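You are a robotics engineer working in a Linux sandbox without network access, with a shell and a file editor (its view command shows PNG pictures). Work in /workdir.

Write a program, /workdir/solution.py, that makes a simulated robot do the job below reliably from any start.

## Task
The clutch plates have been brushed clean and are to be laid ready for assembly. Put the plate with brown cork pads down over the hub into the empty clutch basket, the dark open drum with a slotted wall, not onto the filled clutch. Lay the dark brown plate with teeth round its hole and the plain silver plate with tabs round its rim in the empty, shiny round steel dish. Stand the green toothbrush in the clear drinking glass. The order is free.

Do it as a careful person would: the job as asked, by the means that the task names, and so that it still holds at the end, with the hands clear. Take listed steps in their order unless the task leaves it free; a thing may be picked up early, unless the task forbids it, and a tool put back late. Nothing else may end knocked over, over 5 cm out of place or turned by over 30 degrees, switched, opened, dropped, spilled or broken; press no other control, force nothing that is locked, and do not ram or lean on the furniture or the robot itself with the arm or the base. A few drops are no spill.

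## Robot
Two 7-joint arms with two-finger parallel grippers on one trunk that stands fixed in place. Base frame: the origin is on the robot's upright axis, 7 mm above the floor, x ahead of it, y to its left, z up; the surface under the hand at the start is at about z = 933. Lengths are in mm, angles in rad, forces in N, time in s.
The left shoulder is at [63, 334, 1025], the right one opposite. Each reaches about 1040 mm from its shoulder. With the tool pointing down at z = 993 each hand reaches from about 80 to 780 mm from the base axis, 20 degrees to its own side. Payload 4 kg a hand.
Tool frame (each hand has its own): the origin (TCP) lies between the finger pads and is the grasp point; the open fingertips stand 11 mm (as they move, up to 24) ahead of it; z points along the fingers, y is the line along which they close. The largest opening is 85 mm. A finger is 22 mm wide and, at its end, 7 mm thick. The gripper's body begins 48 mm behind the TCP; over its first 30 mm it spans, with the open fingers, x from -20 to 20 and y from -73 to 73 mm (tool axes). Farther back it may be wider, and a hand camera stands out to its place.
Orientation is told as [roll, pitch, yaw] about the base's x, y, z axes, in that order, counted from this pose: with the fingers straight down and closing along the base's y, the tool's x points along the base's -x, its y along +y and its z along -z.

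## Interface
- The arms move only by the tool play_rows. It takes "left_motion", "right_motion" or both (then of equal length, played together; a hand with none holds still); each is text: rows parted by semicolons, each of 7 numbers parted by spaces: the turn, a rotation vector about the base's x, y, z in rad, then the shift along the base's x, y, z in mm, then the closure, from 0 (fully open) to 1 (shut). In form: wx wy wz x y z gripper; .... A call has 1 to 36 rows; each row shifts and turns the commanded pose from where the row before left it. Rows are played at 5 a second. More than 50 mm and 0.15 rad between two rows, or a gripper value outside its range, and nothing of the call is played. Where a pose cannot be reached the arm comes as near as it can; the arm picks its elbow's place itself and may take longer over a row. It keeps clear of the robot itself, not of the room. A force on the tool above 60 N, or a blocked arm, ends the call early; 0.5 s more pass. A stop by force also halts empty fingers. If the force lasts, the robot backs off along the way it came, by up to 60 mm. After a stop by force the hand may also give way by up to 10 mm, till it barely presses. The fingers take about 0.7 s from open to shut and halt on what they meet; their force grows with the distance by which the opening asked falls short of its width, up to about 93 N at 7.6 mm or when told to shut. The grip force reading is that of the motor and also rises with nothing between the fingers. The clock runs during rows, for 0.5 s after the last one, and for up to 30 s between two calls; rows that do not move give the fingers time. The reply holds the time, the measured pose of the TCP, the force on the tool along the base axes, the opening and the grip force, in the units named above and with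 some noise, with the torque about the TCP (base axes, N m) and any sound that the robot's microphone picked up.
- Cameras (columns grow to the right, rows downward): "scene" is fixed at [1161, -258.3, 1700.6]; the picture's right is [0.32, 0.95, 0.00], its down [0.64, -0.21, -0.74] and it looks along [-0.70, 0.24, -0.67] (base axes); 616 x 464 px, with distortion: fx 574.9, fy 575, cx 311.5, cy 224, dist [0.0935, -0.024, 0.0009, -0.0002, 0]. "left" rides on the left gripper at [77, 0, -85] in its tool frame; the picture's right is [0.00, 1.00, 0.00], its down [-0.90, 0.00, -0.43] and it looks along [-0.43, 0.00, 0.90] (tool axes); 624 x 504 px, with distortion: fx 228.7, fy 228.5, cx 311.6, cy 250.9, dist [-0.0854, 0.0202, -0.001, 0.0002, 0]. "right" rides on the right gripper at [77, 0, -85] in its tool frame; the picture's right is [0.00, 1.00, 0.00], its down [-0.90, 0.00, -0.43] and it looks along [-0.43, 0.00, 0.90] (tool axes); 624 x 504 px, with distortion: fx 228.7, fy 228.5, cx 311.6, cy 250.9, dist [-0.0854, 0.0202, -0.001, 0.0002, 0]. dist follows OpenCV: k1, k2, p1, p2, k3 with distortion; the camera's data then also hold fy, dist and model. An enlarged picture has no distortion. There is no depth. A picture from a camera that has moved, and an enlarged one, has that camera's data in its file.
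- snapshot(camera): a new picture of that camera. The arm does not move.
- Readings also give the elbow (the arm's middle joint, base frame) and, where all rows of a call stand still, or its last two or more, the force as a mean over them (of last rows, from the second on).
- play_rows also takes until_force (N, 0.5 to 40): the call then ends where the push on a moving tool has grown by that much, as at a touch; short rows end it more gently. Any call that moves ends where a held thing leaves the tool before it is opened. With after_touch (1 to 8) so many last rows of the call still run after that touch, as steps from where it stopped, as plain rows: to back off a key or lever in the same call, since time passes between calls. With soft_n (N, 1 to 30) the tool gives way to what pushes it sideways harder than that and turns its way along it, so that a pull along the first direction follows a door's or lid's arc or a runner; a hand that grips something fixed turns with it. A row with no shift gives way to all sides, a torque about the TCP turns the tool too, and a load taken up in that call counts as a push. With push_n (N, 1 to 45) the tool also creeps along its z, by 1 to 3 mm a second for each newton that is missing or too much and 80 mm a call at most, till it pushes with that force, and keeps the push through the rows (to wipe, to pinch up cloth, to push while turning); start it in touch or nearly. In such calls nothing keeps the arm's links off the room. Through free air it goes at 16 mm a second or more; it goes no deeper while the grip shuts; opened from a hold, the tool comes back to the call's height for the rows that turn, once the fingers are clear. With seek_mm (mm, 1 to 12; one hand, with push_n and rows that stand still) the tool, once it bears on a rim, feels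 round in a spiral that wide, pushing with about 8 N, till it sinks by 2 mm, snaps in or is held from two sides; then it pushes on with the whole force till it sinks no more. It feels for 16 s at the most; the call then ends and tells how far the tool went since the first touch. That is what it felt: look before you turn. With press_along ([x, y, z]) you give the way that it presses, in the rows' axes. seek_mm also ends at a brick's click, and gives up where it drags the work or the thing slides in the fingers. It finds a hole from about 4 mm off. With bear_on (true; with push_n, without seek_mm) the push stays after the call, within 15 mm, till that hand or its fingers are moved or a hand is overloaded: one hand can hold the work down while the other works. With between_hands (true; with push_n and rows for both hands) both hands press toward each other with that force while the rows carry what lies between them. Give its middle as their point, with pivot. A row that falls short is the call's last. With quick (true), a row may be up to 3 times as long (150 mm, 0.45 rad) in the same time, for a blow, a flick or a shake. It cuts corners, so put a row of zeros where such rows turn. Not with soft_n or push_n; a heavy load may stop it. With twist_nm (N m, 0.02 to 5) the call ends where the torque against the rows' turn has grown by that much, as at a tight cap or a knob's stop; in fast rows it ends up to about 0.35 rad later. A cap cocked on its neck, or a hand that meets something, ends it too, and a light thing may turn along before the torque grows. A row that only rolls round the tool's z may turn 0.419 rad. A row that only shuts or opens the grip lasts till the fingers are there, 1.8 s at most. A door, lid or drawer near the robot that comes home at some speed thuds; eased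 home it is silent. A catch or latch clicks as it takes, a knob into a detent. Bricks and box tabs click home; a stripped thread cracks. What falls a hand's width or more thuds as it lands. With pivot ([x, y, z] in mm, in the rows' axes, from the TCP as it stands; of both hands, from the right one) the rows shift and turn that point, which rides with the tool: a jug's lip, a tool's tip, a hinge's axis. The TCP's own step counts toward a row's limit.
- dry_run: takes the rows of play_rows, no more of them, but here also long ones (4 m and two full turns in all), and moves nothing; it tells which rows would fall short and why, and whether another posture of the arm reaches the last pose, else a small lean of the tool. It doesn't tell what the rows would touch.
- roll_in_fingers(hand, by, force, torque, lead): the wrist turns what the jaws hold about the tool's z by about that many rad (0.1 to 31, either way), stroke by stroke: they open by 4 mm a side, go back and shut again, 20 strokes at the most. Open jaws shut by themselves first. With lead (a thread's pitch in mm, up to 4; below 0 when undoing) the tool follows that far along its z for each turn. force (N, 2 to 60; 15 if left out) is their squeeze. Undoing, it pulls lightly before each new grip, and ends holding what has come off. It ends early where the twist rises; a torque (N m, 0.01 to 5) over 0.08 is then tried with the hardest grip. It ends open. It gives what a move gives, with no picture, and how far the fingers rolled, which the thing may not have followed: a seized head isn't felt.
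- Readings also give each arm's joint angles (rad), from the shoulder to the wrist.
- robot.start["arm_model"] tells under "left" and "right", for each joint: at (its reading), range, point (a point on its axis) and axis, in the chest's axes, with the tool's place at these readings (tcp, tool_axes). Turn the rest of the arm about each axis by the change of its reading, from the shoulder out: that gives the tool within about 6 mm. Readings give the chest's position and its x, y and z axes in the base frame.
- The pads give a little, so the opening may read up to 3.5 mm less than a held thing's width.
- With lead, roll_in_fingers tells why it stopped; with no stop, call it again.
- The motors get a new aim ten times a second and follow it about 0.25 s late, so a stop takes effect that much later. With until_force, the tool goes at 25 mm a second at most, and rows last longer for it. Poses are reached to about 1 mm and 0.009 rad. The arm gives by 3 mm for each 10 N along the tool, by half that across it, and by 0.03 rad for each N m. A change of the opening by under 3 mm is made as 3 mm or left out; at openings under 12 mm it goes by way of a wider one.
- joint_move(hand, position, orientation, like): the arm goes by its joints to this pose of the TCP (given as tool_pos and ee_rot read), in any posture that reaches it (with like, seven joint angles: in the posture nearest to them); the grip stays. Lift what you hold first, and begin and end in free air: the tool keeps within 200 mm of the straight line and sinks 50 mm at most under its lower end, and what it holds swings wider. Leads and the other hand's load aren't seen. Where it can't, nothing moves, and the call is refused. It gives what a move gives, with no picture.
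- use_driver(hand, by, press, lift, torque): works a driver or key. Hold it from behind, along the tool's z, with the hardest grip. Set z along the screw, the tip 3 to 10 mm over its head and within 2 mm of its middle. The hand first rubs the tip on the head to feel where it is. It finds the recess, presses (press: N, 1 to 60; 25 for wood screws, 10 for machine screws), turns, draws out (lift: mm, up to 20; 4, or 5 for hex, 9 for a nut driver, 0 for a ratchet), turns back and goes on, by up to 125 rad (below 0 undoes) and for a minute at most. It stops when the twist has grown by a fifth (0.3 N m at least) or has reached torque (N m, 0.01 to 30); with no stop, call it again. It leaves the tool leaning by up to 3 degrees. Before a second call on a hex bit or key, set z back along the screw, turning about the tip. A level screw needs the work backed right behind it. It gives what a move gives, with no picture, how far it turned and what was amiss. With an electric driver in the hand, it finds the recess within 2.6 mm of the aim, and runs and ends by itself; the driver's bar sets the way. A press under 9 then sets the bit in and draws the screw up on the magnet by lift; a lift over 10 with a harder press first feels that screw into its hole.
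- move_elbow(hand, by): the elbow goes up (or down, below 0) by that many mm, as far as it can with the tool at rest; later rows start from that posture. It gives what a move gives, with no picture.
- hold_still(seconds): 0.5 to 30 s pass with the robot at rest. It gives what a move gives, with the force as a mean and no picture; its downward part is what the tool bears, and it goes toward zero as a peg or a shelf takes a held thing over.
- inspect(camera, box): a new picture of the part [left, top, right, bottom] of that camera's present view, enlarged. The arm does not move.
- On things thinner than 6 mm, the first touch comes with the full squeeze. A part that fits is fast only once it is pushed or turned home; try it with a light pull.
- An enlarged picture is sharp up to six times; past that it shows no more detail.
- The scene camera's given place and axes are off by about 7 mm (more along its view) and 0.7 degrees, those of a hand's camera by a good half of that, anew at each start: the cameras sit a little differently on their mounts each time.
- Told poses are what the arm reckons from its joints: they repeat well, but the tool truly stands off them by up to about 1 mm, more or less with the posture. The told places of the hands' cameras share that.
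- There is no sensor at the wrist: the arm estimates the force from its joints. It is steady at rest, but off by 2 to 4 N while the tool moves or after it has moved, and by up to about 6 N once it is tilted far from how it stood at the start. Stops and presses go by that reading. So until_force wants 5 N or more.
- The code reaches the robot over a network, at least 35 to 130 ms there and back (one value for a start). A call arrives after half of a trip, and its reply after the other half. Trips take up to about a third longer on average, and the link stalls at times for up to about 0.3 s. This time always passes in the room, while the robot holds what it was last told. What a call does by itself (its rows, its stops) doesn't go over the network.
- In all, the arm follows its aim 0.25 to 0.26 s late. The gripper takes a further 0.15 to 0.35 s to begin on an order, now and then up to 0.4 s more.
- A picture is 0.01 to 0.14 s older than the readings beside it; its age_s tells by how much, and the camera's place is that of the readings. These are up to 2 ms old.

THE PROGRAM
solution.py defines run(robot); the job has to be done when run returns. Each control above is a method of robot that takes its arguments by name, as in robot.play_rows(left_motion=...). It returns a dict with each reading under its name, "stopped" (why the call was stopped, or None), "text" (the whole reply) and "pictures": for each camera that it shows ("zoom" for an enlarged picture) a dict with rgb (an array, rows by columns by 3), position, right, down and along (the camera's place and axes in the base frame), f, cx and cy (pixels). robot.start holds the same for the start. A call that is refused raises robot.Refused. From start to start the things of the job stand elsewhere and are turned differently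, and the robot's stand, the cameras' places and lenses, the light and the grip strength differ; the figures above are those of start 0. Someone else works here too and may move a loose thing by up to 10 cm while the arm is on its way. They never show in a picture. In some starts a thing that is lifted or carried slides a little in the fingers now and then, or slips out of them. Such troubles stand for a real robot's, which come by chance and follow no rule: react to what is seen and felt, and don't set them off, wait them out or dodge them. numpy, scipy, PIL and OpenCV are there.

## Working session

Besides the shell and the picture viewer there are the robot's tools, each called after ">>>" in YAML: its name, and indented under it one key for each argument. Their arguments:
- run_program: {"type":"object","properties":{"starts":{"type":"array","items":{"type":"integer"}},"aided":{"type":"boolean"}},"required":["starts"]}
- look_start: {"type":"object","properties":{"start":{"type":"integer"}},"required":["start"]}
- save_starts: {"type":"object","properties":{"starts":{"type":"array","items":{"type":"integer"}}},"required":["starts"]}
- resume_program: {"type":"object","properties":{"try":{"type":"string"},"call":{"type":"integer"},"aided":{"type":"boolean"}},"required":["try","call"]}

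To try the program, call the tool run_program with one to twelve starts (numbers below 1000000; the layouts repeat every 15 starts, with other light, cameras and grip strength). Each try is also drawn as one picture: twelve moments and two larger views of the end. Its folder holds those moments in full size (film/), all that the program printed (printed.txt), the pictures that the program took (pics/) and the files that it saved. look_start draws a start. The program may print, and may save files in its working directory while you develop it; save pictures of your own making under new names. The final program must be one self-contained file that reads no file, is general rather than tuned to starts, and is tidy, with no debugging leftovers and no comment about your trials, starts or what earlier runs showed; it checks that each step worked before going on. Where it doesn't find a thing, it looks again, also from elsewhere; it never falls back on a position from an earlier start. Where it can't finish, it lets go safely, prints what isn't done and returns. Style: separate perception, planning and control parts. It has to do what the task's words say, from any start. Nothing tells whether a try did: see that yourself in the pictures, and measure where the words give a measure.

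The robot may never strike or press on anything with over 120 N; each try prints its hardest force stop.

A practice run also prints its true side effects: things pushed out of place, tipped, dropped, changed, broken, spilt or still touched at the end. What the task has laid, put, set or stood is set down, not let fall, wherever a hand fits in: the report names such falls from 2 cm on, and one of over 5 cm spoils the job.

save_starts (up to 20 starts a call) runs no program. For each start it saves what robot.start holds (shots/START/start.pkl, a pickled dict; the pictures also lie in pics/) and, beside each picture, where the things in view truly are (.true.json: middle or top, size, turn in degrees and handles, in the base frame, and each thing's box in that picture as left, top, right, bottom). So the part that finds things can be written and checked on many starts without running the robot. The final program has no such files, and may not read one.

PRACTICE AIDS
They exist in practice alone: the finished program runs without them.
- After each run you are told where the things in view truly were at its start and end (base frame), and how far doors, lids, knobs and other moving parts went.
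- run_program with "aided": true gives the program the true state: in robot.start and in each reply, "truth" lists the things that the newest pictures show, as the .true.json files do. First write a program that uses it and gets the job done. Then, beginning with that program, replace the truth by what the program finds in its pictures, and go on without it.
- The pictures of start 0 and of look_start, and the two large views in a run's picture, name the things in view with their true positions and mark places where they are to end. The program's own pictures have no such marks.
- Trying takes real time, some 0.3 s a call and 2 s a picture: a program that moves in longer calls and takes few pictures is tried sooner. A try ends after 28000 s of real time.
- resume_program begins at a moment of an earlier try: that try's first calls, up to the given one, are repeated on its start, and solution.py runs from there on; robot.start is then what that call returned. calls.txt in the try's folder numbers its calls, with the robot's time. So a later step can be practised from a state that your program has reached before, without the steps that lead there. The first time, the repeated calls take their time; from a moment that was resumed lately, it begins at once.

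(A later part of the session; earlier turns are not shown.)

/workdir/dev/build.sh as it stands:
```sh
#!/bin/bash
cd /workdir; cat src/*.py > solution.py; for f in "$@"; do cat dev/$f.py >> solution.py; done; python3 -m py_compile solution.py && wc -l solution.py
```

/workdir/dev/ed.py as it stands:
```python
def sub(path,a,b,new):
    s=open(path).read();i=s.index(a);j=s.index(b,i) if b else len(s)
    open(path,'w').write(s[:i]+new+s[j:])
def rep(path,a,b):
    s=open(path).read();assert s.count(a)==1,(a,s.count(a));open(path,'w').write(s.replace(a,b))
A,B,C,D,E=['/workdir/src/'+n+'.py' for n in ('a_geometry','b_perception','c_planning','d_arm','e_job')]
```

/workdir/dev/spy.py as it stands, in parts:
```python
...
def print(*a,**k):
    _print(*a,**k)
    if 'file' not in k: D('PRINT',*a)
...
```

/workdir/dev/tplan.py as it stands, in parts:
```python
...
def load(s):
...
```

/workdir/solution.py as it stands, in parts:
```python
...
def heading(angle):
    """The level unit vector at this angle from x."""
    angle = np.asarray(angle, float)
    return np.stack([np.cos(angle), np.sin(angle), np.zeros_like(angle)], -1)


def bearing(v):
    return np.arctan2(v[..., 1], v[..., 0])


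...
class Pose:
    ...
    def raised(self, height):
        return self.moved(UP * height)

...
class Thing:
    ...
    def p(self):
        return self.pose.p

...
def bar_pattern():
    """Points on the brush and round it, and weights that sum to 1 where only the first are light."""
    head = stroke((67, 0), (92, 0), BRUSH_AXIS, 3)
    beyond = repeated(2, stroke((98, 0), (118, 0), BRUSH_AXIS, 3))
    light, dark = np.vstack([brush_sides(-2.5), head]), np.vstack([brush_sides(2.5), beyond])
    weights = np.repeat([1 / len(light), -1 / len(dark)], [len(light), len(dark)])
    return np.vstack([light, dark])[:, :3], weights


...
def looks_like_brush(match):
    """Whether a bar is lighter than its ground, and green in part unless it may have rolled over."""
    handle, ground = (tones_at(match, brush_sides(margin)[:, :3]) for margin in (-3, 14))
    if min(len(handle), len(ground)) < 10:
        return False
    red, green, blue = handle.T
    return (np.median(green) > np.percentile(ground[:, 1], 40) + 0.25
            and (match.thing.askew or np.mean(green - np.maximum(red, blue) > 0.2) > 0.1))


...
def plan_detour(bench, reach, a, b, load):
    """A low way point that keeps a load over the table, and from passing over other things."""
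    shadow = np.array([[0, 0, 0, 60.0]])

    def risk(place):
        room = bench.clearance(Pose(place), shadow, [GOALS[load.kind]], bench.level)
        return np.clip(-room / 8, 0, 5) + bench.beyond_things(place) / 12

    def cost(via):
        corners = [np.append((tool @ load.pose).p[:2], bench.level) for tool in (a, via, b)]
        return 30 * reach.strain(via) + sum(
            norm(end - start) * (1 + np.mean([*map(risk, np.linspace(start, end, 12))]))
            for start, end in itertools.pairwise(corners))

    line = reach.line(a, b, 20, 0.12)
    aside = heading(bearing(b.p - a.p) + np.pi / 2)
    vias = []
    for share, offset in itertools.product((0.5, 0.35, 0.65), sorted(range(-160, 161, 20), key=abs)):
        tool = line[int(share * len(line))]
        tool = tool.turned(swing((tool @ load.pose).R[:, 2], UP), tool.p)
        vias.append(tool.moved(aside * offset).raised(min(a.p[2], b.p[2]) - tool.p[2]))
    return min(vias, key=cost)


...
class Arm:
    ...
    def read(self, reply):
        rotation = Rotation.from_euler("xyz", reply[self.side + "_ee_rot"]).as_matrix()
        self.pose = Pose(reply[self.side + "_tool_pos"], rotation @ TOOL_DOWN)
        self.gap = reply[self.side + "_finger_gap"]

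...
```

View /workdir/start0/pics/000_scene.png

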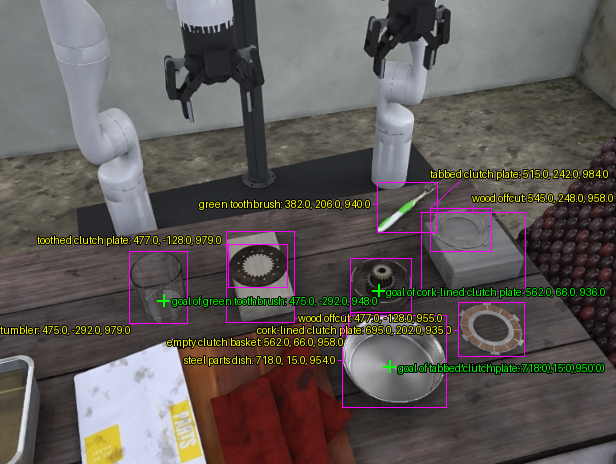

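View /workdir/dev/a.png

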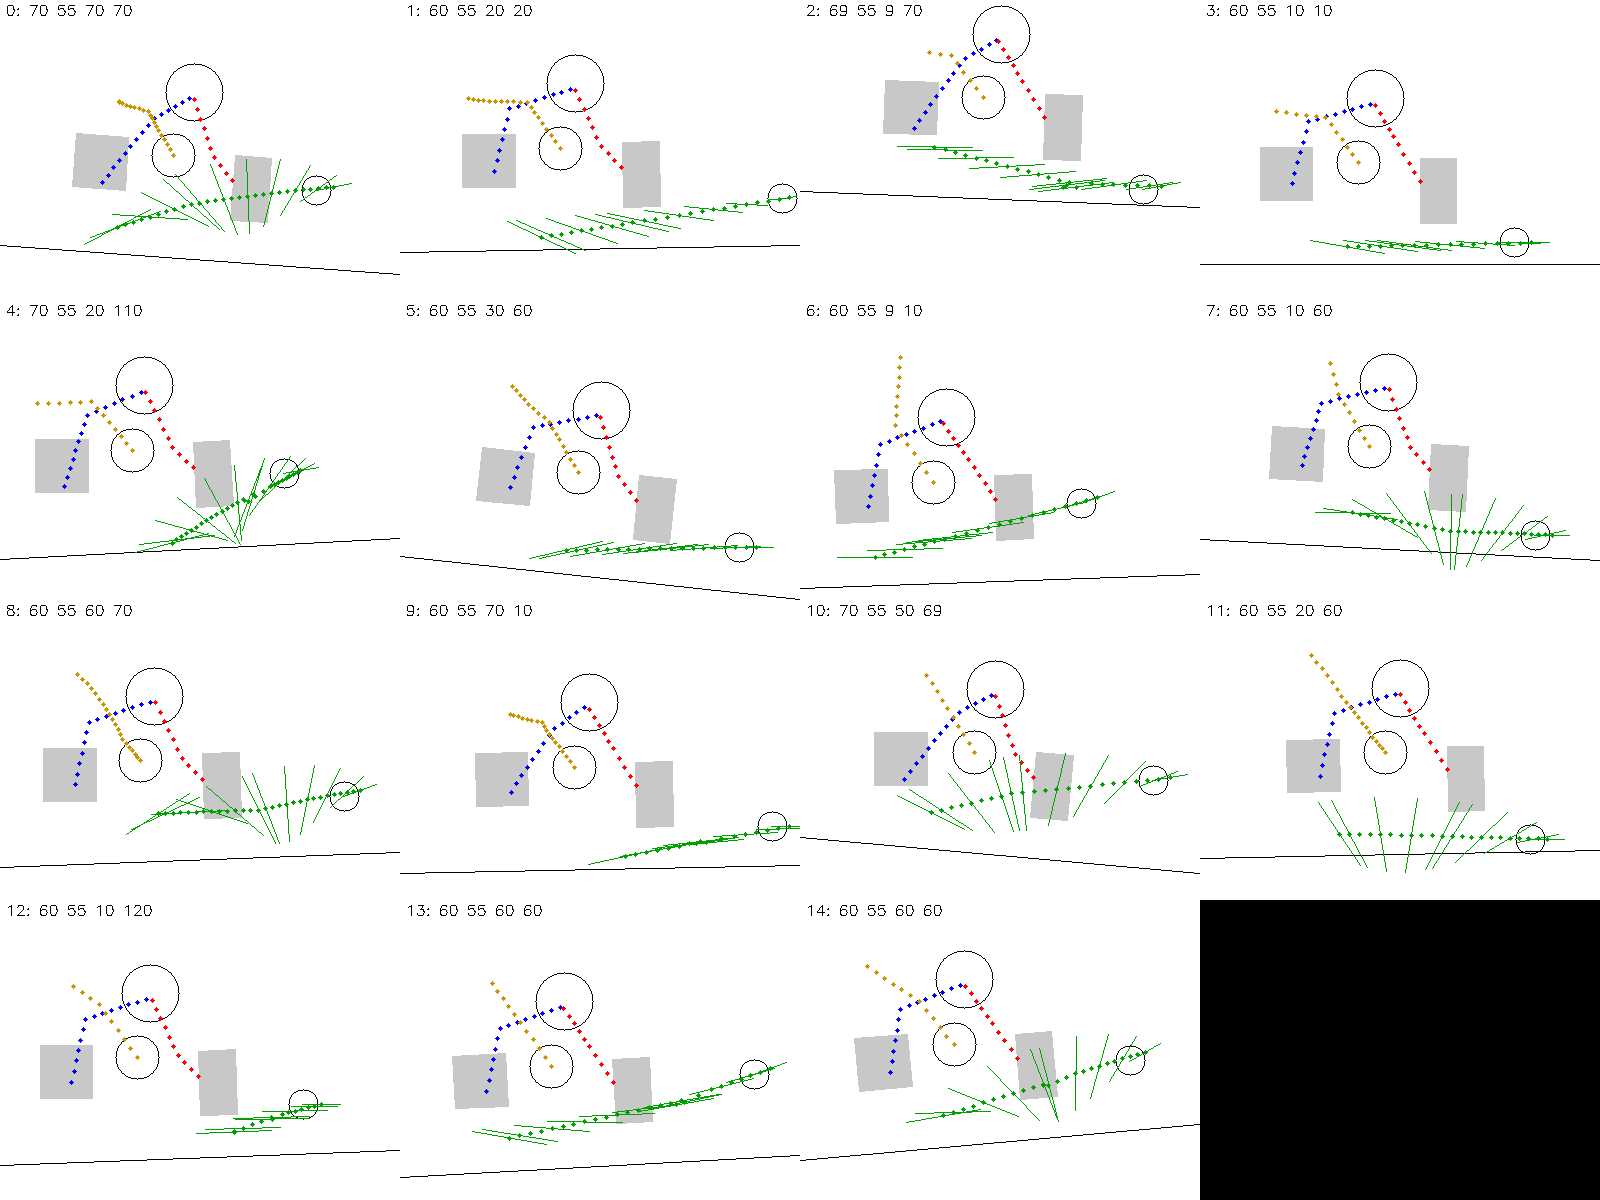

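```bash
cd /workdir && cat > /tmp/e.py <<'EOF'
exec(open('/workdir/dev/ed.py').read())
rep(C,'''    aside = heading(bearing(b.p - a.p) + np.pi / 2)
    vias = []
    for share, offset in itertools.product((0.5, 0.35, 0.65), sorted(range(-160, 161, 20), key=abs)):
''','''    aside, low = heading(bearing(b.p - a.p) + np.pi / 2), min(a.p[2], b.p[2]) + 12
    offsets, vias = sorted(range(-160, 161, 20), key=abs), []
    for share, offset in itertools.product((0.5, 0.35, 0.65), offsets):
''')
rep(C,'.raised(min(a.p[2], b.p[2]) - tool.p[2]))','.raised(low - tool.p[2]))')
rep(B,'"""Points on the brush and round it, and weights that sum to 1 where only the first are light."""','"""Points on the brush, weighted to a sum of 1, and points round it, to a sum of -1."""')
rep(B,'"""Whether a bar is lighter than its ground, and green in part unless it may have rolled over."""','"""Whether a bar is lighter than its ground, and green in part unless it may have rolled."""')
EOF
python3 /tmp/e.py && dev/build.sh && awk 'length>100{print FILENAME": "FNR}' solution.py; python3 -m pyflakes solution.py 2>&1 | head; cat dev/spy.py
```

```text
1805 solution.py
python3.13: No module named pyflakes

# ---- development wrapper ----
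import pickle, sys, time as _time
_NAMES={'cork-lined clutch plate':CORK,'tabbed clutch plate':TABBED,'toothed clutch plate':TOOTHED,'empty clutch basket':BASKET,'steel parts dish':DISH,'green toothbrush':BRUSH,'tumbler':GLASS}
np.set_printoptions(precision=1,suppress=True)
_LIMIT=520
class Spy:
    def __init__(s,robot):
        s.r=robot;s.start=robot.start;s.Refused=robot.Refused;s.T={};s.note(robot.start);s.n=0;s.last=robot.start
    def note(s,r):
        for o in r.get('truth') or []:
            k=_NAMES.get(o['name'],o['name'])
            if 'offcut' in o['name']: k='square' if max(o['size'])<150 else 'long'
            if 'centre' in o: s.T[k]=o
    def __getattr__(s,n):
        def f(**kw):
            if s.last['clock']>_LIMIT: raise SystemError('time limit')
            s.n+=1;r=getattr(s.r,n)(**kw);s.note(r)
            if 'clock' in r: s.last=r
            ex=[k for k in r if k not in s.start and 'times' not in k and 'mean' not in k]
            if n=='joint_move' or (r['stopped'] and 'was asked' not in r['stopped']) or any('reach' in k or 'sound' in k or 'hear' in k for k in ex): D('  !',n,str(r['stopped'])[:70],[(k[:50],str(r[k])[:100]) for k in ex if 'allow' not in k and 'stopped' not in k])
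            return r
        return f
    def thing(s,k):
        o=s.T[k];return Thing(k,Pose(o['centre'][:2]+[o['foot_top_z'][0] if o['tilt']<2 else o['centre'][2]-1],turn(UP*o['yaw']*DEG)))
_F=open('debug.txt','w');_LOG=[];_S=[]
def D(*a): print('%5.1f #%d'%(_S[0].last['clock'],_S[0].n),*a,file=_F,flush=True)
def err(t):
    s='%s %d,%d,%d t%.0f s%.3f'%(t.kind[:6],*t.p,t.pose.tilt/DEG,t.scale)
    if t.kind in _S[0].T:
        q=_S[0].thing(t.kind);s+=' E %.1f,%.1f,%.1f y%.0f T%d'%(*(t.p-q.p),wrap(t.pose.yaw-q.pose.yaw,OUTLINES[t.kind].period or 1e-6)/DEG,_S[0].T[t.kind]['tilt'])
    return s
def wrapf(owner,name,after):
    f=owner[name] if isinstance(owner,dict) else getattr(owner,name)
    def g(*a,**k):
        r=f(*a,**k);after(r,*a,**k);return r
    owner.__setitem__(name,g) if isinstance(owner,dict) else setattr(owner,name,g)
def _view(v,eye,point,radius):
    A=eye.arm;fr=sys._getframe(2);lab=[]
    while fr and len(lab)<4:
        if fr.f_code.co_name not in('g','close_up'): lab.append(fr.f_code.co_name)
        fr=fr.f_back
    _LOG.append(dict(n=_S[0].n,label='<'.join(lab),T=dict(_S[0].T),p=A.pose.p,R=A.pose.R,gap=A.gap,point=point,radius=radius,corr=(eye.correction.p,eye.correction.R),load=A.load and (A.load.kind,A.load.p,A.load.pose.R,A.load.scale),calls=[]))
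def _call(name):
    def after(m,view,t,*a,**k):
        _LOG[-1]['calls'].append((name,t.kind,t.p,t.pose.R,t.scale,a,k,m and (m.thing.p,m.thing.pose.R)));pickle.dump(_LOG,open('log.pkl','wb'))
        (m or not _LOG[-1]['label'].startswith('scan')) and D(' ',name[:8],'[%s]'%_LOG[-1]['label'].split('<')[0],'sup %.2f vis %.2f %s'%(m.support,m.shown.mean(),err(m.thing)) if m else 'NONE '+err(t))
    return after
wrapf(Eye,'view',_view);wrapf(Eye,'from_afar',lambda v,e,t:_view(v,e,t.p,0))
wrapf(globals(),'follow_goal',lambda r,v,g:D('  goal',err(r) if r else 'NONE','unseen' if r is g else ''))
for _n in('recognise','follow'): wrapf(globals(),_n,_call(_n))
wrapf(globals(),'standing_share',lambda r,*a:D('  stands',r))
wrapf(globals(),'is_filled',lambda r,*a:r and D('  filled'))
wrapf(Bench,'add_block',lambda r,b,p,z:D(' block',p.p,int(p.yaw/DEG),np.array(z),[(o['centre'],o['yaw']) for k,o in _S[0].T.items() if k in('square','long') and norm(o['centre']-p.p)<100]))
wrapf(Bench,'set_level',lambda r,b,l:D('level',err(b.things[BASKET]),[(e.correction.p,turn_vector(e.correction.R)/DEG*10) for e in _S[1].scout.eyes.values() if e.calibrated]))
wrapf(Scout,'is_real',lambda r,s,a,m:r or D('  UNREAL',err(m.thing)))
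wrapf(globals(),'place_bar',lambda r,v,b,l:D('  bar3d',len(v),err(r) if r else 'NONE',_S[0].T.get(BRUSH,{}).get('foot_top_z')))
wrapf(Worker,'__init__',lambda r,w,*a:_S.append(w))
wrapf(Worker,'touch_down',lambda t,w,*a:D(' touch',w.arm.side,'pitch %d'%(180.5-w.arm.pose.tilt/DEG),err(t)))
wrapf(Worker,'draw_over_edge',lambda t,w,p,g:D(' drawn depth %.1f'%(g.on(t).p[2]-w.arm.pose.p[2]),err(t),'margin',[round(-float(box(*np.array(o['size'][:2])/2,99)(Pose(o['centre'],turn(UP*o['yaw']*DEG)).local(t.p)[None])[0]),1) for k,o in _S[0].T.items() if k in('square','long') and norm(o['centre']-t.p)<110]))
wrapf(Worker,'pick',lambda t,w,*a:D('picked gap',w.arm.gap,'force',_S[0].last[w.arm.side+'_finger_force']))
_K=[];wrapf(Bench,'put',lambda r,b,t:_K.append(t))
wrapf(Worker,'let_go',lambda t,w,*a:D('let go',err(_K[-1])))
_run=run;_print=print
def print(*a,**k):
    _print(*a,**k)
    if 'file' not in k: D('PRINT',*a)
def run(robot):
    _S.append(Spy(robot))
    try: _run(_S[0])
    except SystemError: print('TIME LIMIT')
    D('cpu',_time.process_time())
```

>>> run_program:
  starts: [20,21,22,23,24]

```text
start 20: the program ran to its end; ended at 351 s after 269 calls; force stops 0; side effects: none; picture: runs/020_start20/film.png
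truly, at the start (base frame, mm): cork-lined clutch plate middle [735.0, 219.0, 949.0], turned 22.0 degrees; clutch basket top [518.0, 54.0, 950.0], turned -96.0 degrees; toothed clutch plate middle [426.0, -137.0, 993.0], turned -96.0 degrees; steel parts dish middle [673.0, -4.0, 969.0], turned -96.0 degrees; tabbed clutch plate middle [478.0, 231.0, 998.0], turned -96.0 degrees; green toothbrush middle [324.0, 85.0, 955.0], turned -77.0 degrees; tumbler middle [332.0, -348.0, 994.0], turned 134.0 degrees; wood offcut middle [426.0, -137.0, 970.0], turned -6.0 degrees; wood offcut middle [508.0, 236.0, 973.0], turned -96.0 degrees; empty clutch basket middle [518.0, 54.0, 973.0], turned -96.0 degrees; hardwood board middle [674.0, -214.0, 954.0], turned -96.0 degrees; red rag middle [700.0, -187.0, 965.0], its own corners [[569.0, -135.0, 961.0], [628.0, -272.0, 961.0], [807.0, -278.0, 959.0], [726.0, -91.0, 955.0]], 54% lying open
truly, at the end (base frame, mm): cork-lined clutch plate middle [518.0, 53.0, 952.0], turned -37.0 degrees; clutch basket top [518.0, 54.0, 950.0], turned -96.0 degrees; toothed clutch plate middle [672.0, -10.0, 964.0], turned -111.0 degrees; steel parts dish middle [673.0, -4.0, 969.0], turned -96.0 degrees; tabbed clutch plate middle [672.0, -8.0, 962.0], turned 150.0 degrees; green toothbrush middle [335.0, -375.0, 1040.0], turned -84.0 degrees; tumbler middle [332.0, -348.0, 994.0], turned 134.0 degrees; oiling brush middle [463.0, -609.0, 955.0], turned 84.0 degrees; steel wash tray middle [569.0, -611.0, 985.0], turned -96.0 degrees
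tabbed plate: the tabbed plate has moved
Done.

start 21: the program ran to its end; ended at 372 s after 263 calls; force stops 0; side effects: none; picture: runs/020_start21/film.png
truly, at the start (base frame, mm): cork-lined clutch plate middle [830.0, 246.0, 943.0], turned 6.0 degrees; clutch basket top [495.0, 167.0, 944.0], turned -88.0 degrees; toothed clutch plate middle [432.0, -35.0, 987.0], turned -88.0 degrees; steel parts dish middle [656.0, 133.0, 962.0], turned -88.0 degrees; tabbed clutch plate middle [429.0, 336.0, 992.0], turned -88.0 degrees; green toothbrush middle [300.0, 337.0, 948.0], turned -91.0 degrees; tumbler middle [441.0, -204.0, 987.0], turned -60.0 degrees; wood offcut middle [432.0, -35.0, 964.0], turned 2.0 degrees; wood offcut middle [458.0, 346.0, 966.0], turned -88.0 degrees; empty clutch basket middle [495.0, 167.0, 966.0], turned -88.0 degrees; hardwood board middle [688.0, -74.0, 947.0], turned -88.0 degrees; red rag middle [710.0, -44.0, 958.0], its own corners [[573.0, -11.0, 953.0], [652.0, -139.0, 954.0], [830.0, -118.0, 952.0], [721.0, 56.0, 953.0]], 54% lying open
truly, at the end (base frame, mm): cork-lined clutch plate middle [495.0, 167.0, 946.0], turned -88.0 degrees; clutch basket top [495.0, 167.0, 944.0], turned -88.0 degrees; toothed clutch plate middle [653.0, 129.0, 957.0], turned -130.0 degrees; steel parts dish middle [656.0, 133.0, 962.0], turned -88.0 degrees; tabbed clutch plate middle [660.0, 133.0, 956.0], turned -49.0 degrees; green toothbrush middle [450.0, -229.0, 1033.0], turned -73.0 degrees; tumbler middle [441.0, -204.0, 987.0], turned -60.0 degrees; oiling brush middle [538.0, -497.0, 949.0], turned 92.0 degrees; wood offcut middle [458.0, 346.0, 966.0], turned -88.0 degrees
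truly, parts that move: idle screw of the near carburettor turns from 0 (shut) to 720 (open) degrees: 0 at the start, 0 to 0 on the way, 0 at the end
cork plate: stopped in row 4 (left hand): the arm was blocked (upper arm on something outside)
cork plate: stopped in row 20 (left hand): the arm was blocked (upper arm on something outside)
Done.

start 22: the program ran to its end; ended at 313 s after 236 calls; force stops 0; side effects: none; picture: runs/020_start22/film.png
truly, at the start (base frame, mm): cork-lined clutch plate middle [818.0, 183.0, 938.0], turned 161.0 degrees; clutch basket top [585.0, 76.0, 940.0], turned -93.0 degrees; toothed clutch plate middle [505.0, -120.0, 983.0], turned -93.0 degrees; steel parts dish middle [743.0, 28.0, 958.0], turned -93.0 degrees; tabbed clutch plate middle [534.0, 250.0, 988.0], turned -93.0 degrees; green toothbrush middle [418.0, 118.0, 944.0], turned 89.0 degrees; tumbler middle [362.0, -338.0, 983.0], turned 90.0 degrees; wood offcut middle [505.0, -120.0, 959.0], turned -3.0 degrees; wood offcut middle [565.0, 257.0, 962.0], turned -93.0 degrees; empty clutch basket middle [585.0, 76.0, 961.0], turned -93.0 degrees
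truly, at the end (base frame, mm): cork-lined clutch plate middle [587.0, 76.0, 941.0], turned 87.0 degrees; clutch basket top [585.0, 76.0, 940.0], turned -93.0 degrees; toothed clutch plate middle [744.0, 20.0, 953.0], turned -101.0 degrees; steel parts dish middle [743.0, 28.0, 958.0], turned -93.0 degrees; tabbed clutch plate middle [746.0, 28.0, 952.0], turned -28.0 degrees; green toothbrush middle [362.0, -364.0, 1029.0], turned -93.0 degrees; tumbler middle [362.0, -338.0, 983.0], turned 90.0 degrees; oiling brush middle [571.0, -589.0, 944.0], turned 87.0 degrees
Done.

start 23: the program ran to its end; ended at 842 s after 481 calls; force stops 0; side effects: none; picture: runs/020_start23/film.png
truly, at the start (base frame, mm): cork-lined clutch plate middle [764.0, 306.0, 939.0], turned -127.0 degrees; clutch basket top [549.0, 148.0, 941.0], turned -88.0 degrees; toothed clutch plate middle [486.0, -55.0, 983.0], turned -88.0 degrees; steel parts dish middle [710.0, 114.0, 959.0], turned -88.0 degrees; tabbed clutch plate middle [483.0, 317.0, 988.0], turned -88.0 degrees; green toothbrush middle [416.0, 104.0, 945.0], turned 123.0 degrees; tumbler middle [460.0, -360.0, 984.0], turned -53.0 degrees; wood offcut middle [486.0, -55.0, 960.0], turned 2.0 degrees; empty clutch basket middle [549.0, 148.0, 963.0], turned -88.0 degrees; wood offcut middle [512.0, 327.0, 963.0], turned -88.0 degrees
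truly, at the end (base frame, mm): cork-lined clutch plate middle [547.0, 150.0, 942.0], turned 93.0 degrees; clutch basket top [548.0, 149.0, 941.0], turned -88.0 degrees; toothed clutch plate middle [716.0, 115.0, 954.0], turned -99.0 degrees; steel parts dish middle [710.0, 114.0, 959.0], turned -88.0 degrees; tabbed clutch plate middle [714.0, 117.0, 952.0], turned -31.0 degrees; green toothbrush middle [390.0, 131.0, 945.0], turned 102.0 degrees; tumbler middle [460.0, -360.0, 984.0], turned -53.0 degrees
truly, parts that move: idle screw of the near carburettor turns from 0 (shut) to 720 (open) degrees: 0 at the start, 0 to 0 on the way, 0 at the end
toothed plate: stopped in row 4 (left hand): the held thing left the tool
toothed plate: stopped in row 7 (left hand): the held thing left the tool
toothbrush: it found no way there; nothing moved
toothbrush: it found no way there; nothing moved
toothbrush: it found no way there; nothing moved
toothbrush: it found no way there; nothing moved
toothbrush: it found no way there; nothing moved
toothbrush: it found no way there; nothing moved
toothbrush: it found no way there; nothing moved
toothbrush: stopped in row 8 (left hand): the held thing left the tool
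toothbrush: stopped in row 17 (left hand): the arm was blocked (upper arm on something outside)
toothbrush: stopped in row 15 (left hand): the arm was blocked (upper arm on something outside)
toothbrush: stopped in row 16 (left hand): the arm was blocked (upper arm on something outside)
toothbrush: stopped in row 16 (left hand): the arm was blocked (upper arm on something outside)
toothbrush: stopped in row 17 (left hand): the arm was blocked (upper arm on something outside)
Not done: the toothbrush is not in the glass (stopped in row 17 (left hand): the arm was blocked (upper arm on something outside)).

start 24: the program ran to its end; ended at 881 s after 545 calls; force stops 0; side effects: none; picture: runs/020_start24/film.png
truly, at the start (base frame, mm): cork-lined clutch plate middle [665.0, 225.0, 941.0], turned 157.0 degrees; clutch basket top [532.0, 65.0, 942.0], turned -89.0 degrees; toothed clutch plate middle [464.0, -136.0, 985.0], turned -89.0 degrees; steel parts dish middle [693.0, 26.0, 960.0], turned -89.0 degrees; tabbed clutch plate middle [471.0, 236.0, 990.0], turned -89.0 degrees; green toothbrush middle [304.0, -36.0, 946.0], turned -77.0 degrees; tumbler middle [383.0, -430.0, 985.0], turned -41.0 degrees; wood offcut middle [464.0, -136.0, 962.0], turned 1.0 degrees; wood offcut middle [501.0, 245.0, 964.0], turned -89.0 degrees; empty clutch basket middle [532.0, 65.0, 965.0], turned -89.0 degrees
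truly, at the end (base frame, mm): cork-lined clutch plate middle [533.0, 64.0, 944.0], turned 32.0 degrees; clutch basket top [533.0, 65.0, 942.0], turned -90.0 degrees; toothed clutch plate middle [693.0, 19.0, 955.0], turned -109.0 degrees; steel parts dish middle [693.0, 26.0, 960.0], turned -89.0 degrees; tabbed clutch plate middle [696.0, 27.0, 954.0], turned -29.0 degrees; green toothbrush middle [306.0, -36.0, 946.0], turned -77.0 degrees; tumbler middle [383.0, -430.0, 985.0], turned -41.0 degrees; oiling brush middle [557.0, -600.0, 947.0], turned 91.0 degrees
truly, parts that move: idle screw of the near carburettor turns from 0 (shut) to 720 (open) degrees: 0 at the start, 0 to 0 on the way, 0 at the end
toothbrush: it found no way there; nothing moved
toothbrush: it found no way there; nothing moved
toothbrush: it found no way there; nothing moved
toothbrush: it found no way there; nothing moved
toothbrush: it found no way there; nothing moved
toothbrush: it found no way there; nothing moved
toothbrush: it found no way there; nothing moved
toothbrush: it found no way there; nothing moved
toothbrush: it found no way there; nothing moved
toothbrush: it found no way there; nothing moved
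toothbrush: it found no way there; nothing moved
toothbrush: it found no way there; nothing moved
toothbrush: it found no way there; nothing moved
Not done: the toothbrush is not in the glass (it found no way there; nothing moved).
```

```bash
cd /workdir && ls runs/020_start21 runs/020_start21/film; head -5 runs/020_start21/calls.txt | cut -c1-300; grep -n -i "block\|short\|reach\|joint" runs/020_start21/calls.txt | cut -c1-300 | head; echo; grep -n -i "block\|short\|reach\|joint" runs/020_start23/calls.txt | cut -c1-200 | head -30;  grep -n -i "block\|short\|reach\|joint" runs/020_start24/calls.txt | cut -c1-200 | head -5
```

```text
runs/020_start21:
calls.txt
film
film.png
pics
printed.txt
solution.py

runs/020_start21/film:
00_0s.png
01_31s.png
02_46s.png
03_70s.png
04_94s.png
05_116s.png
06_146s.png
07_172s.png
08_214s.png
09_266s.png
10_313s.png
11_372s.png
1 5.4 s play_rows
2 10.6 s play_rows
3 10.7 s inspect
4 23.6 s inspect
5 24.1 s inspect
231:231 317.7 s joint_move
232:232 319.7 s joint_move
```

View /workdir/runs/020_start21/film.png

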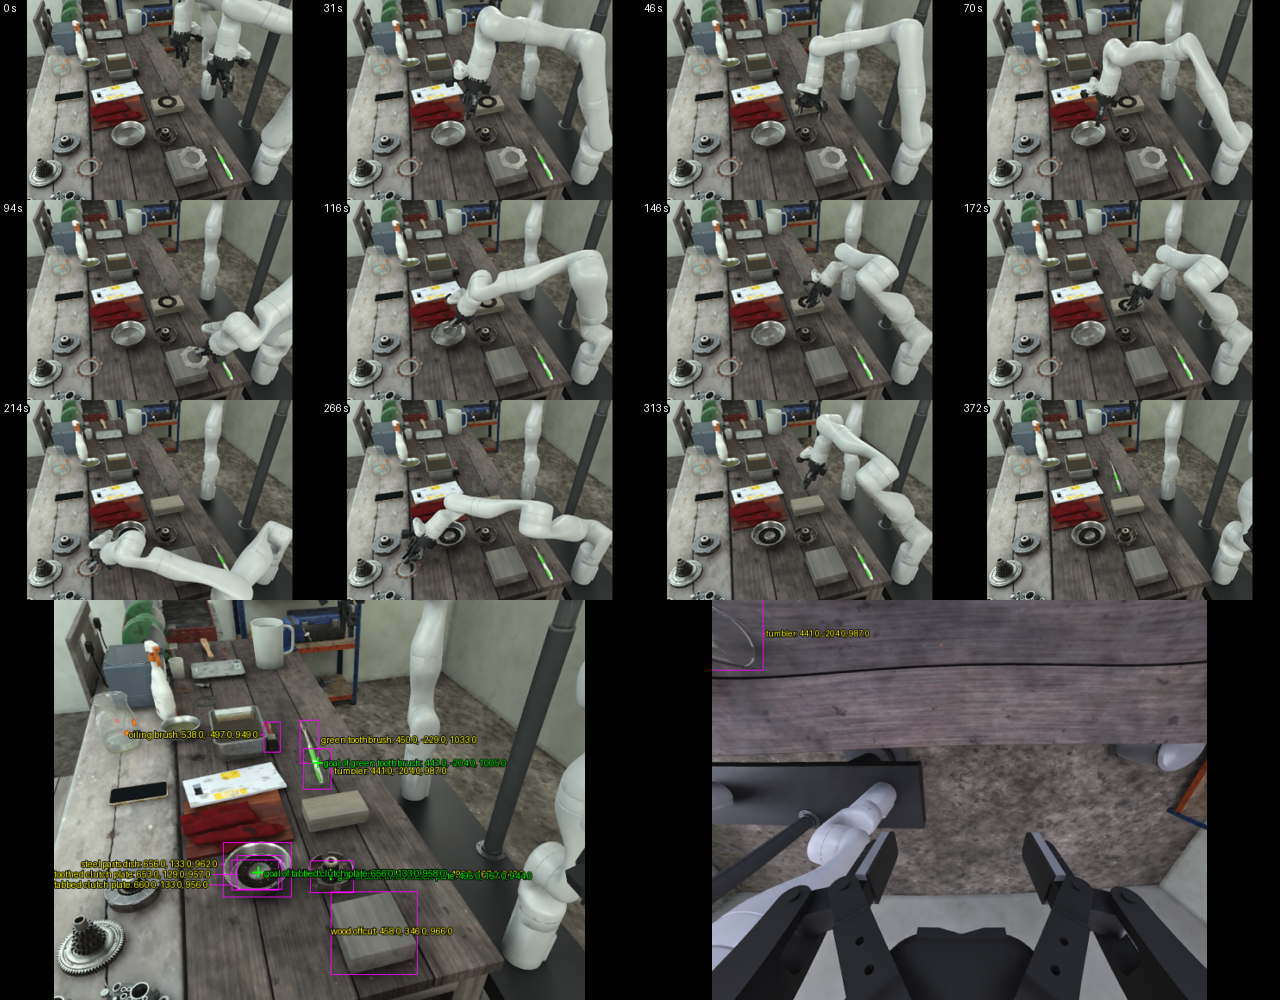

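```bash
cd /workdir && cat > /tmp/e.py <<'EOF'
exec(open('/workdir/dev/ed.py').read())
rep('/workdir/dev/spy.py',"""            if 'clock' in r: s.last=r
""","""            if 'clock' in r: s.last=r
            if 'left_elbow' in r:
                fr=sys._getframe(1);lab=[]
                while fr:
                    if fr.f_code.co_name not in('g','play','move'): lab.append(fr.f_code.co_name)
                    fr=fr.f_back
                _TR.append(dict(n=s.n,call=n,kw=kw,lab='<'.join(lab[:5]),r={k:v for k,v in r.items() if k not in('pictures','truth')}));pickle.dump(_TR,open('trace.pkl','wb'))
""")
rep('/workdir/dev/spy.py',"_LOG=[];_S=[]","_LOG=[];_S=[];_TR=[]")
EOF
python3 /tmp/e.py && dev/build.sh spy && python3 -c "
import pickle,numpy as np
np.set_printoptions(precision=3,suppress=True)
s=pickle.load(open('shots/6/start.pkl','rb'))
for h in ('left','right'):
  m=s['arm_model'][h]
  for k in m: print(h,k,np.array(m[k]).tolist())
print([k for k in s['arm_model']], s['chest position'])
"
```

```text
1883 solution.py
left at [0.84247, -0.06196, 0.3625, 1.34338, 0.02286, 1.85668, 2.66686]
left range [[-3.05433, 3.05433], [-2.19911, 2.19911], [-3.05433, 3.05433], [0.03491, 2.53073], [-3.05433, 3.05433], [-2.04204, 2.04204], [-3.05433, 3.05433]]
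left point [[60.0, 330.0, -128.4], [64.0, 333.6, 0.0], [60.1, 347.6, 210.0], [48.5, 351.6, 420.1], [223.5, 254.7, 478.9], [313.8, 208.1, 508.7], [313.7, 208.0, 341.3]]
left axis [[0.0, 0.0, -1.0], [0.7463, 0.6656, 0.0], [-0.0412, 0.0462, 0.9981], [0.4622, 0.8865, -0.022], [0.8537, -0.4381, 0.2815], [0.4565, 0.8897, 0.0], [-0.0005, 0.0002, -1.0]]
left slides [False, False, False, False, False, False, False]
left tcp [313.6, 208.0, 199.2]
left tool_axes [[-1.0, -0.0006, 0.0005], [-0.0006, 1.0, 0.0002], [-0.0005, 0.0002, -1.0]]
right at [0.76725, 0.34418, 0.01536, 0.85992, -0.00576, 1.93732, 2.38726]
right range [[-3.05433, 3.05433], [-2.19911, 2.19911], [-3.05433, 3.05433], [0.03491, 2.53073], [-3.05433, 3.05433], [-2.04204, 2.04204], [-3.05433, 3.05433]]
right point [[60.0, -330.0, -128.4], [63.7, -333.9, 0.0], [119.3, -289.2, 198.0], [166.0, -235.2, 396.0], [303.4, -97.3, 470.7], [375.3, -29.4, 508.7], [375.2, -29.2, 341.2]]
right axis [[0.0, 0.0, 1.0], [-0.6942, 0.7198, 0.0], [-0.2429, -0.2343, -0.9413], [-0.6837, 0.7298, -0.0052], [-0.68, -0.6396, -0.3585], [-0.6852, 0.7284, 0.0002], [0.0001, -0.0002, 1.0]]
right slides [False, False, False, False, False, False, False]
right tcp [375.2, -29.2, 199.2]
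right tool_axes [[-1.0, -0.0004, 0.0001], [-0.0004, 1.0, 0.0002], [-0.0001, 0.0002, -1.0]]
['left', 'right'] [-0.0, -0.0, 1024.8]
```

>>> run_program:
  starts: [21,23,24]
  aided: true

```text
start 21: the program ran to its end; ended at 325 s after 246 calls; force stops 0; side effects: none; picture: runs/021_start21/film.png
truly, at the start (base frame, mm): cork-lined clutch plate middle [830.0, 246.0, 943.0], turned 6.0 degrees; clutch basket top [495.0, 167.0, 944.0], turned -88.0 degrees; toothed clutch plate middle [432.0, -35.0, 987.0], turned -88.0 degrees; steel parts dish middle [656.0, 133.0, 962.0], turned -88.0 degrees; tabbed clutch plate middle [429.0, 336.0, 992.0], turned -88.0 degrees; green toothbrush middle [300.0, 337.0, 948.0], turned -91.0 degrees; tumbler middle [441.0, -204.0, 987.0], turned -60.0 degrees; wood offcut middle [432.0, -35.0, 964.0], turned 2.0 degrees; wood offcut middle [458.0, 346.0, 966.0], turned -88.0 degrees; empty clutch basket middle [495.0, 167.0, 966.0], turned -88.0 degrees; hardwood board middle [688.0, -74.0, 947.0], turned -88.0 degrees; red rag middle [710.0, -44.0, 958.0], its own corners [[573.0, -11.0, 953.0], [652.0, -139.0, 954.0], [830.0, -118.0, 952.0], [721.0, 56.0, 953.0]], 54% lying open
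truly, at the end (base frame, mm): cork-lined clutch plate middle [496.0, 167.0, 946.0], turned -26.0 degrees; clutch basket top [497.0, 168.0, 944.0], turned -88.0 degrees; toothed clutch plate middle [655.0, 129.0, 957.0], turned -130.0 degrees; steel parts dish middle [656.0, 133.0, 962.0], turned -88.0 degrees; tabbed clutch plate middle [657.0, 129.0, 956.0], turned 130.0 degrees; green toothbrush middle [449.0, -230.0, 1033.0], turned -74.0 degrees; tumbler middle [441.0, -204.0, 987.0], turned -60.0 degrees; oiling brush middle [538.0, -497.0, 949.0], turned 92.0 degrees; wood offcut middle [459.0, 346.0, 966.0], turned -88.0 degrees
truly, parts that move: idle screw of the near carburettor turns from 0 (shut) to 720 (open) degrees: 0 at the start, 0 to 0 on the way, 0 at the end
tabbed plate: the tabbed plate has moved
Done.

start 23: the program ran to its end; ended at 306 s after 219 calls; force stops 0; side effects: none; picture: runs/021_start23/film.png
truly, at the start (base frame, mm): cork-lined clutch plate middle [764.0, 306.0, 939.0], turned -127.0 degrees; clutch basket top [549.0, 148.0, 941.0], turned -88.0 degrees; toothed clutch plate middle [486.0, -55.0, 983.0], turned -88.0 degrees; steel parts dish middle [710.0, 114.0, 959.0], turned -88.0 degrees; tabbed clutch plate middle [483.0, 317.0, 988.0], turned -88.0 degrees; green toothbrush middle [416.0, 104.0, 945.0], turned 123.0 degrees; tumbler middle [460.0, -360.0, 984.0], turned -53.0 degrees; wood offcut middle [486.0, -55.0, 960.0], turned 2.0 degrees; empty clutch basket middle [549.0, 148.0, 963.0], turned -88.0 degrees; wood offcut middle [512.0, 327.0, 963.0], turned -88.0 degrees
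truly, at the end (base frame, mm): cork-lined clutch plate middle [548.0, 147.0, 942.0], turned 92.0 degrees; clutch basket top [547.0, 148.0, 941.0], turned -88.0 degrees; toothed clutch plate middle [712.0, 111.0, 954.0], turned -80.0 degrees; steel parts dish middle [710.0, 114.0, 959.0], turned -88.0 degrees; tabbed clutch plate middle [714.0, 117.0, 952.0], turned -30.0 degrees; green toothbrush middle [472.0, -384.0, 1029.0], turned -65.0 degrees; tumbler middle [460.0, -360.0, 984.0], turned -53.0 degrees
truly, parts that move: idle screw of the near carburettor turns from 0 (shut) to 720 (open) degrees: 0 at the start, 0 to 0 on the way, 0 at the end
Done.

start 24: the program ran to its end; ended at 465 s after 322 calls; force stops 0; side effects: none; picture: runs/021_start24/film.png
truly, at the start (base frame, mm): cork-lined clutch plate middle [665.0, 225.0, 941.0], turned 157.0 degrees; clutch basket top [532.0, 65.0, 942.0], turned -89.0 degrees; toothed clutch plate middle [464.0, -136.0, 985.0], turned -89.0 degrees; steel parts dish middle [693.0, 26.0, 960.0], turned -89.0 degrees; tabbed clutch plate middle [471.0, 236.0, 990.0], turned -89.0 degrees; green toothbrush middle [304.0, -36.0, 946.0], turned -77.0 degrees; tumbler middle [383.0, -430.0, 985.0], turned -41.0 degrees; wood offcut middle [464.0, -136.0, 962.0], turned 1.0 degrees; wood offcut middle [501.0, 245.0, 964.0], turned -89.0 degrees; empty clutch basket middle [532.0, 65.0, 965.0], turned -89.0 degrees
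truly, at the end (base frame, mm): cork-lined clutch plate middle [532.0, 64.0, 944.0], turned 31.0 degrees; clutch basket top [532.0, 65.0, 942.0], turned -89.0 degrees; toothed clutch plate middle [694.0, 20.0, 955.0], turned -100.0 degrees; steel parts dish middle [693.0, 26.0, 960.0], turned -89.0 degrees; tabbed clutch plate middle [697.0, 27.0, 954.0], turned -39.0 degrees; green toothbrush middle [383.0, -457.0, 1031.0], turned -88.0 degrees; tumbler middle [383.0, -431.0, 985.0], turned -41.0 degrees; oiling brush middle [557.0, -600.0, 947.0], turned 91.0 degrees
truly, parts that move: idle screw of the near carburettor turns from 0 (shut) to 720 (open) degrees: 0 at the start, 0 to 0 on the way, 0 at the end
toothbrush: it found no way there; nothing moved
toothbrush: it found no way there; nothing moved
toothbrush: it found no way there; nothing moved
Done.
```

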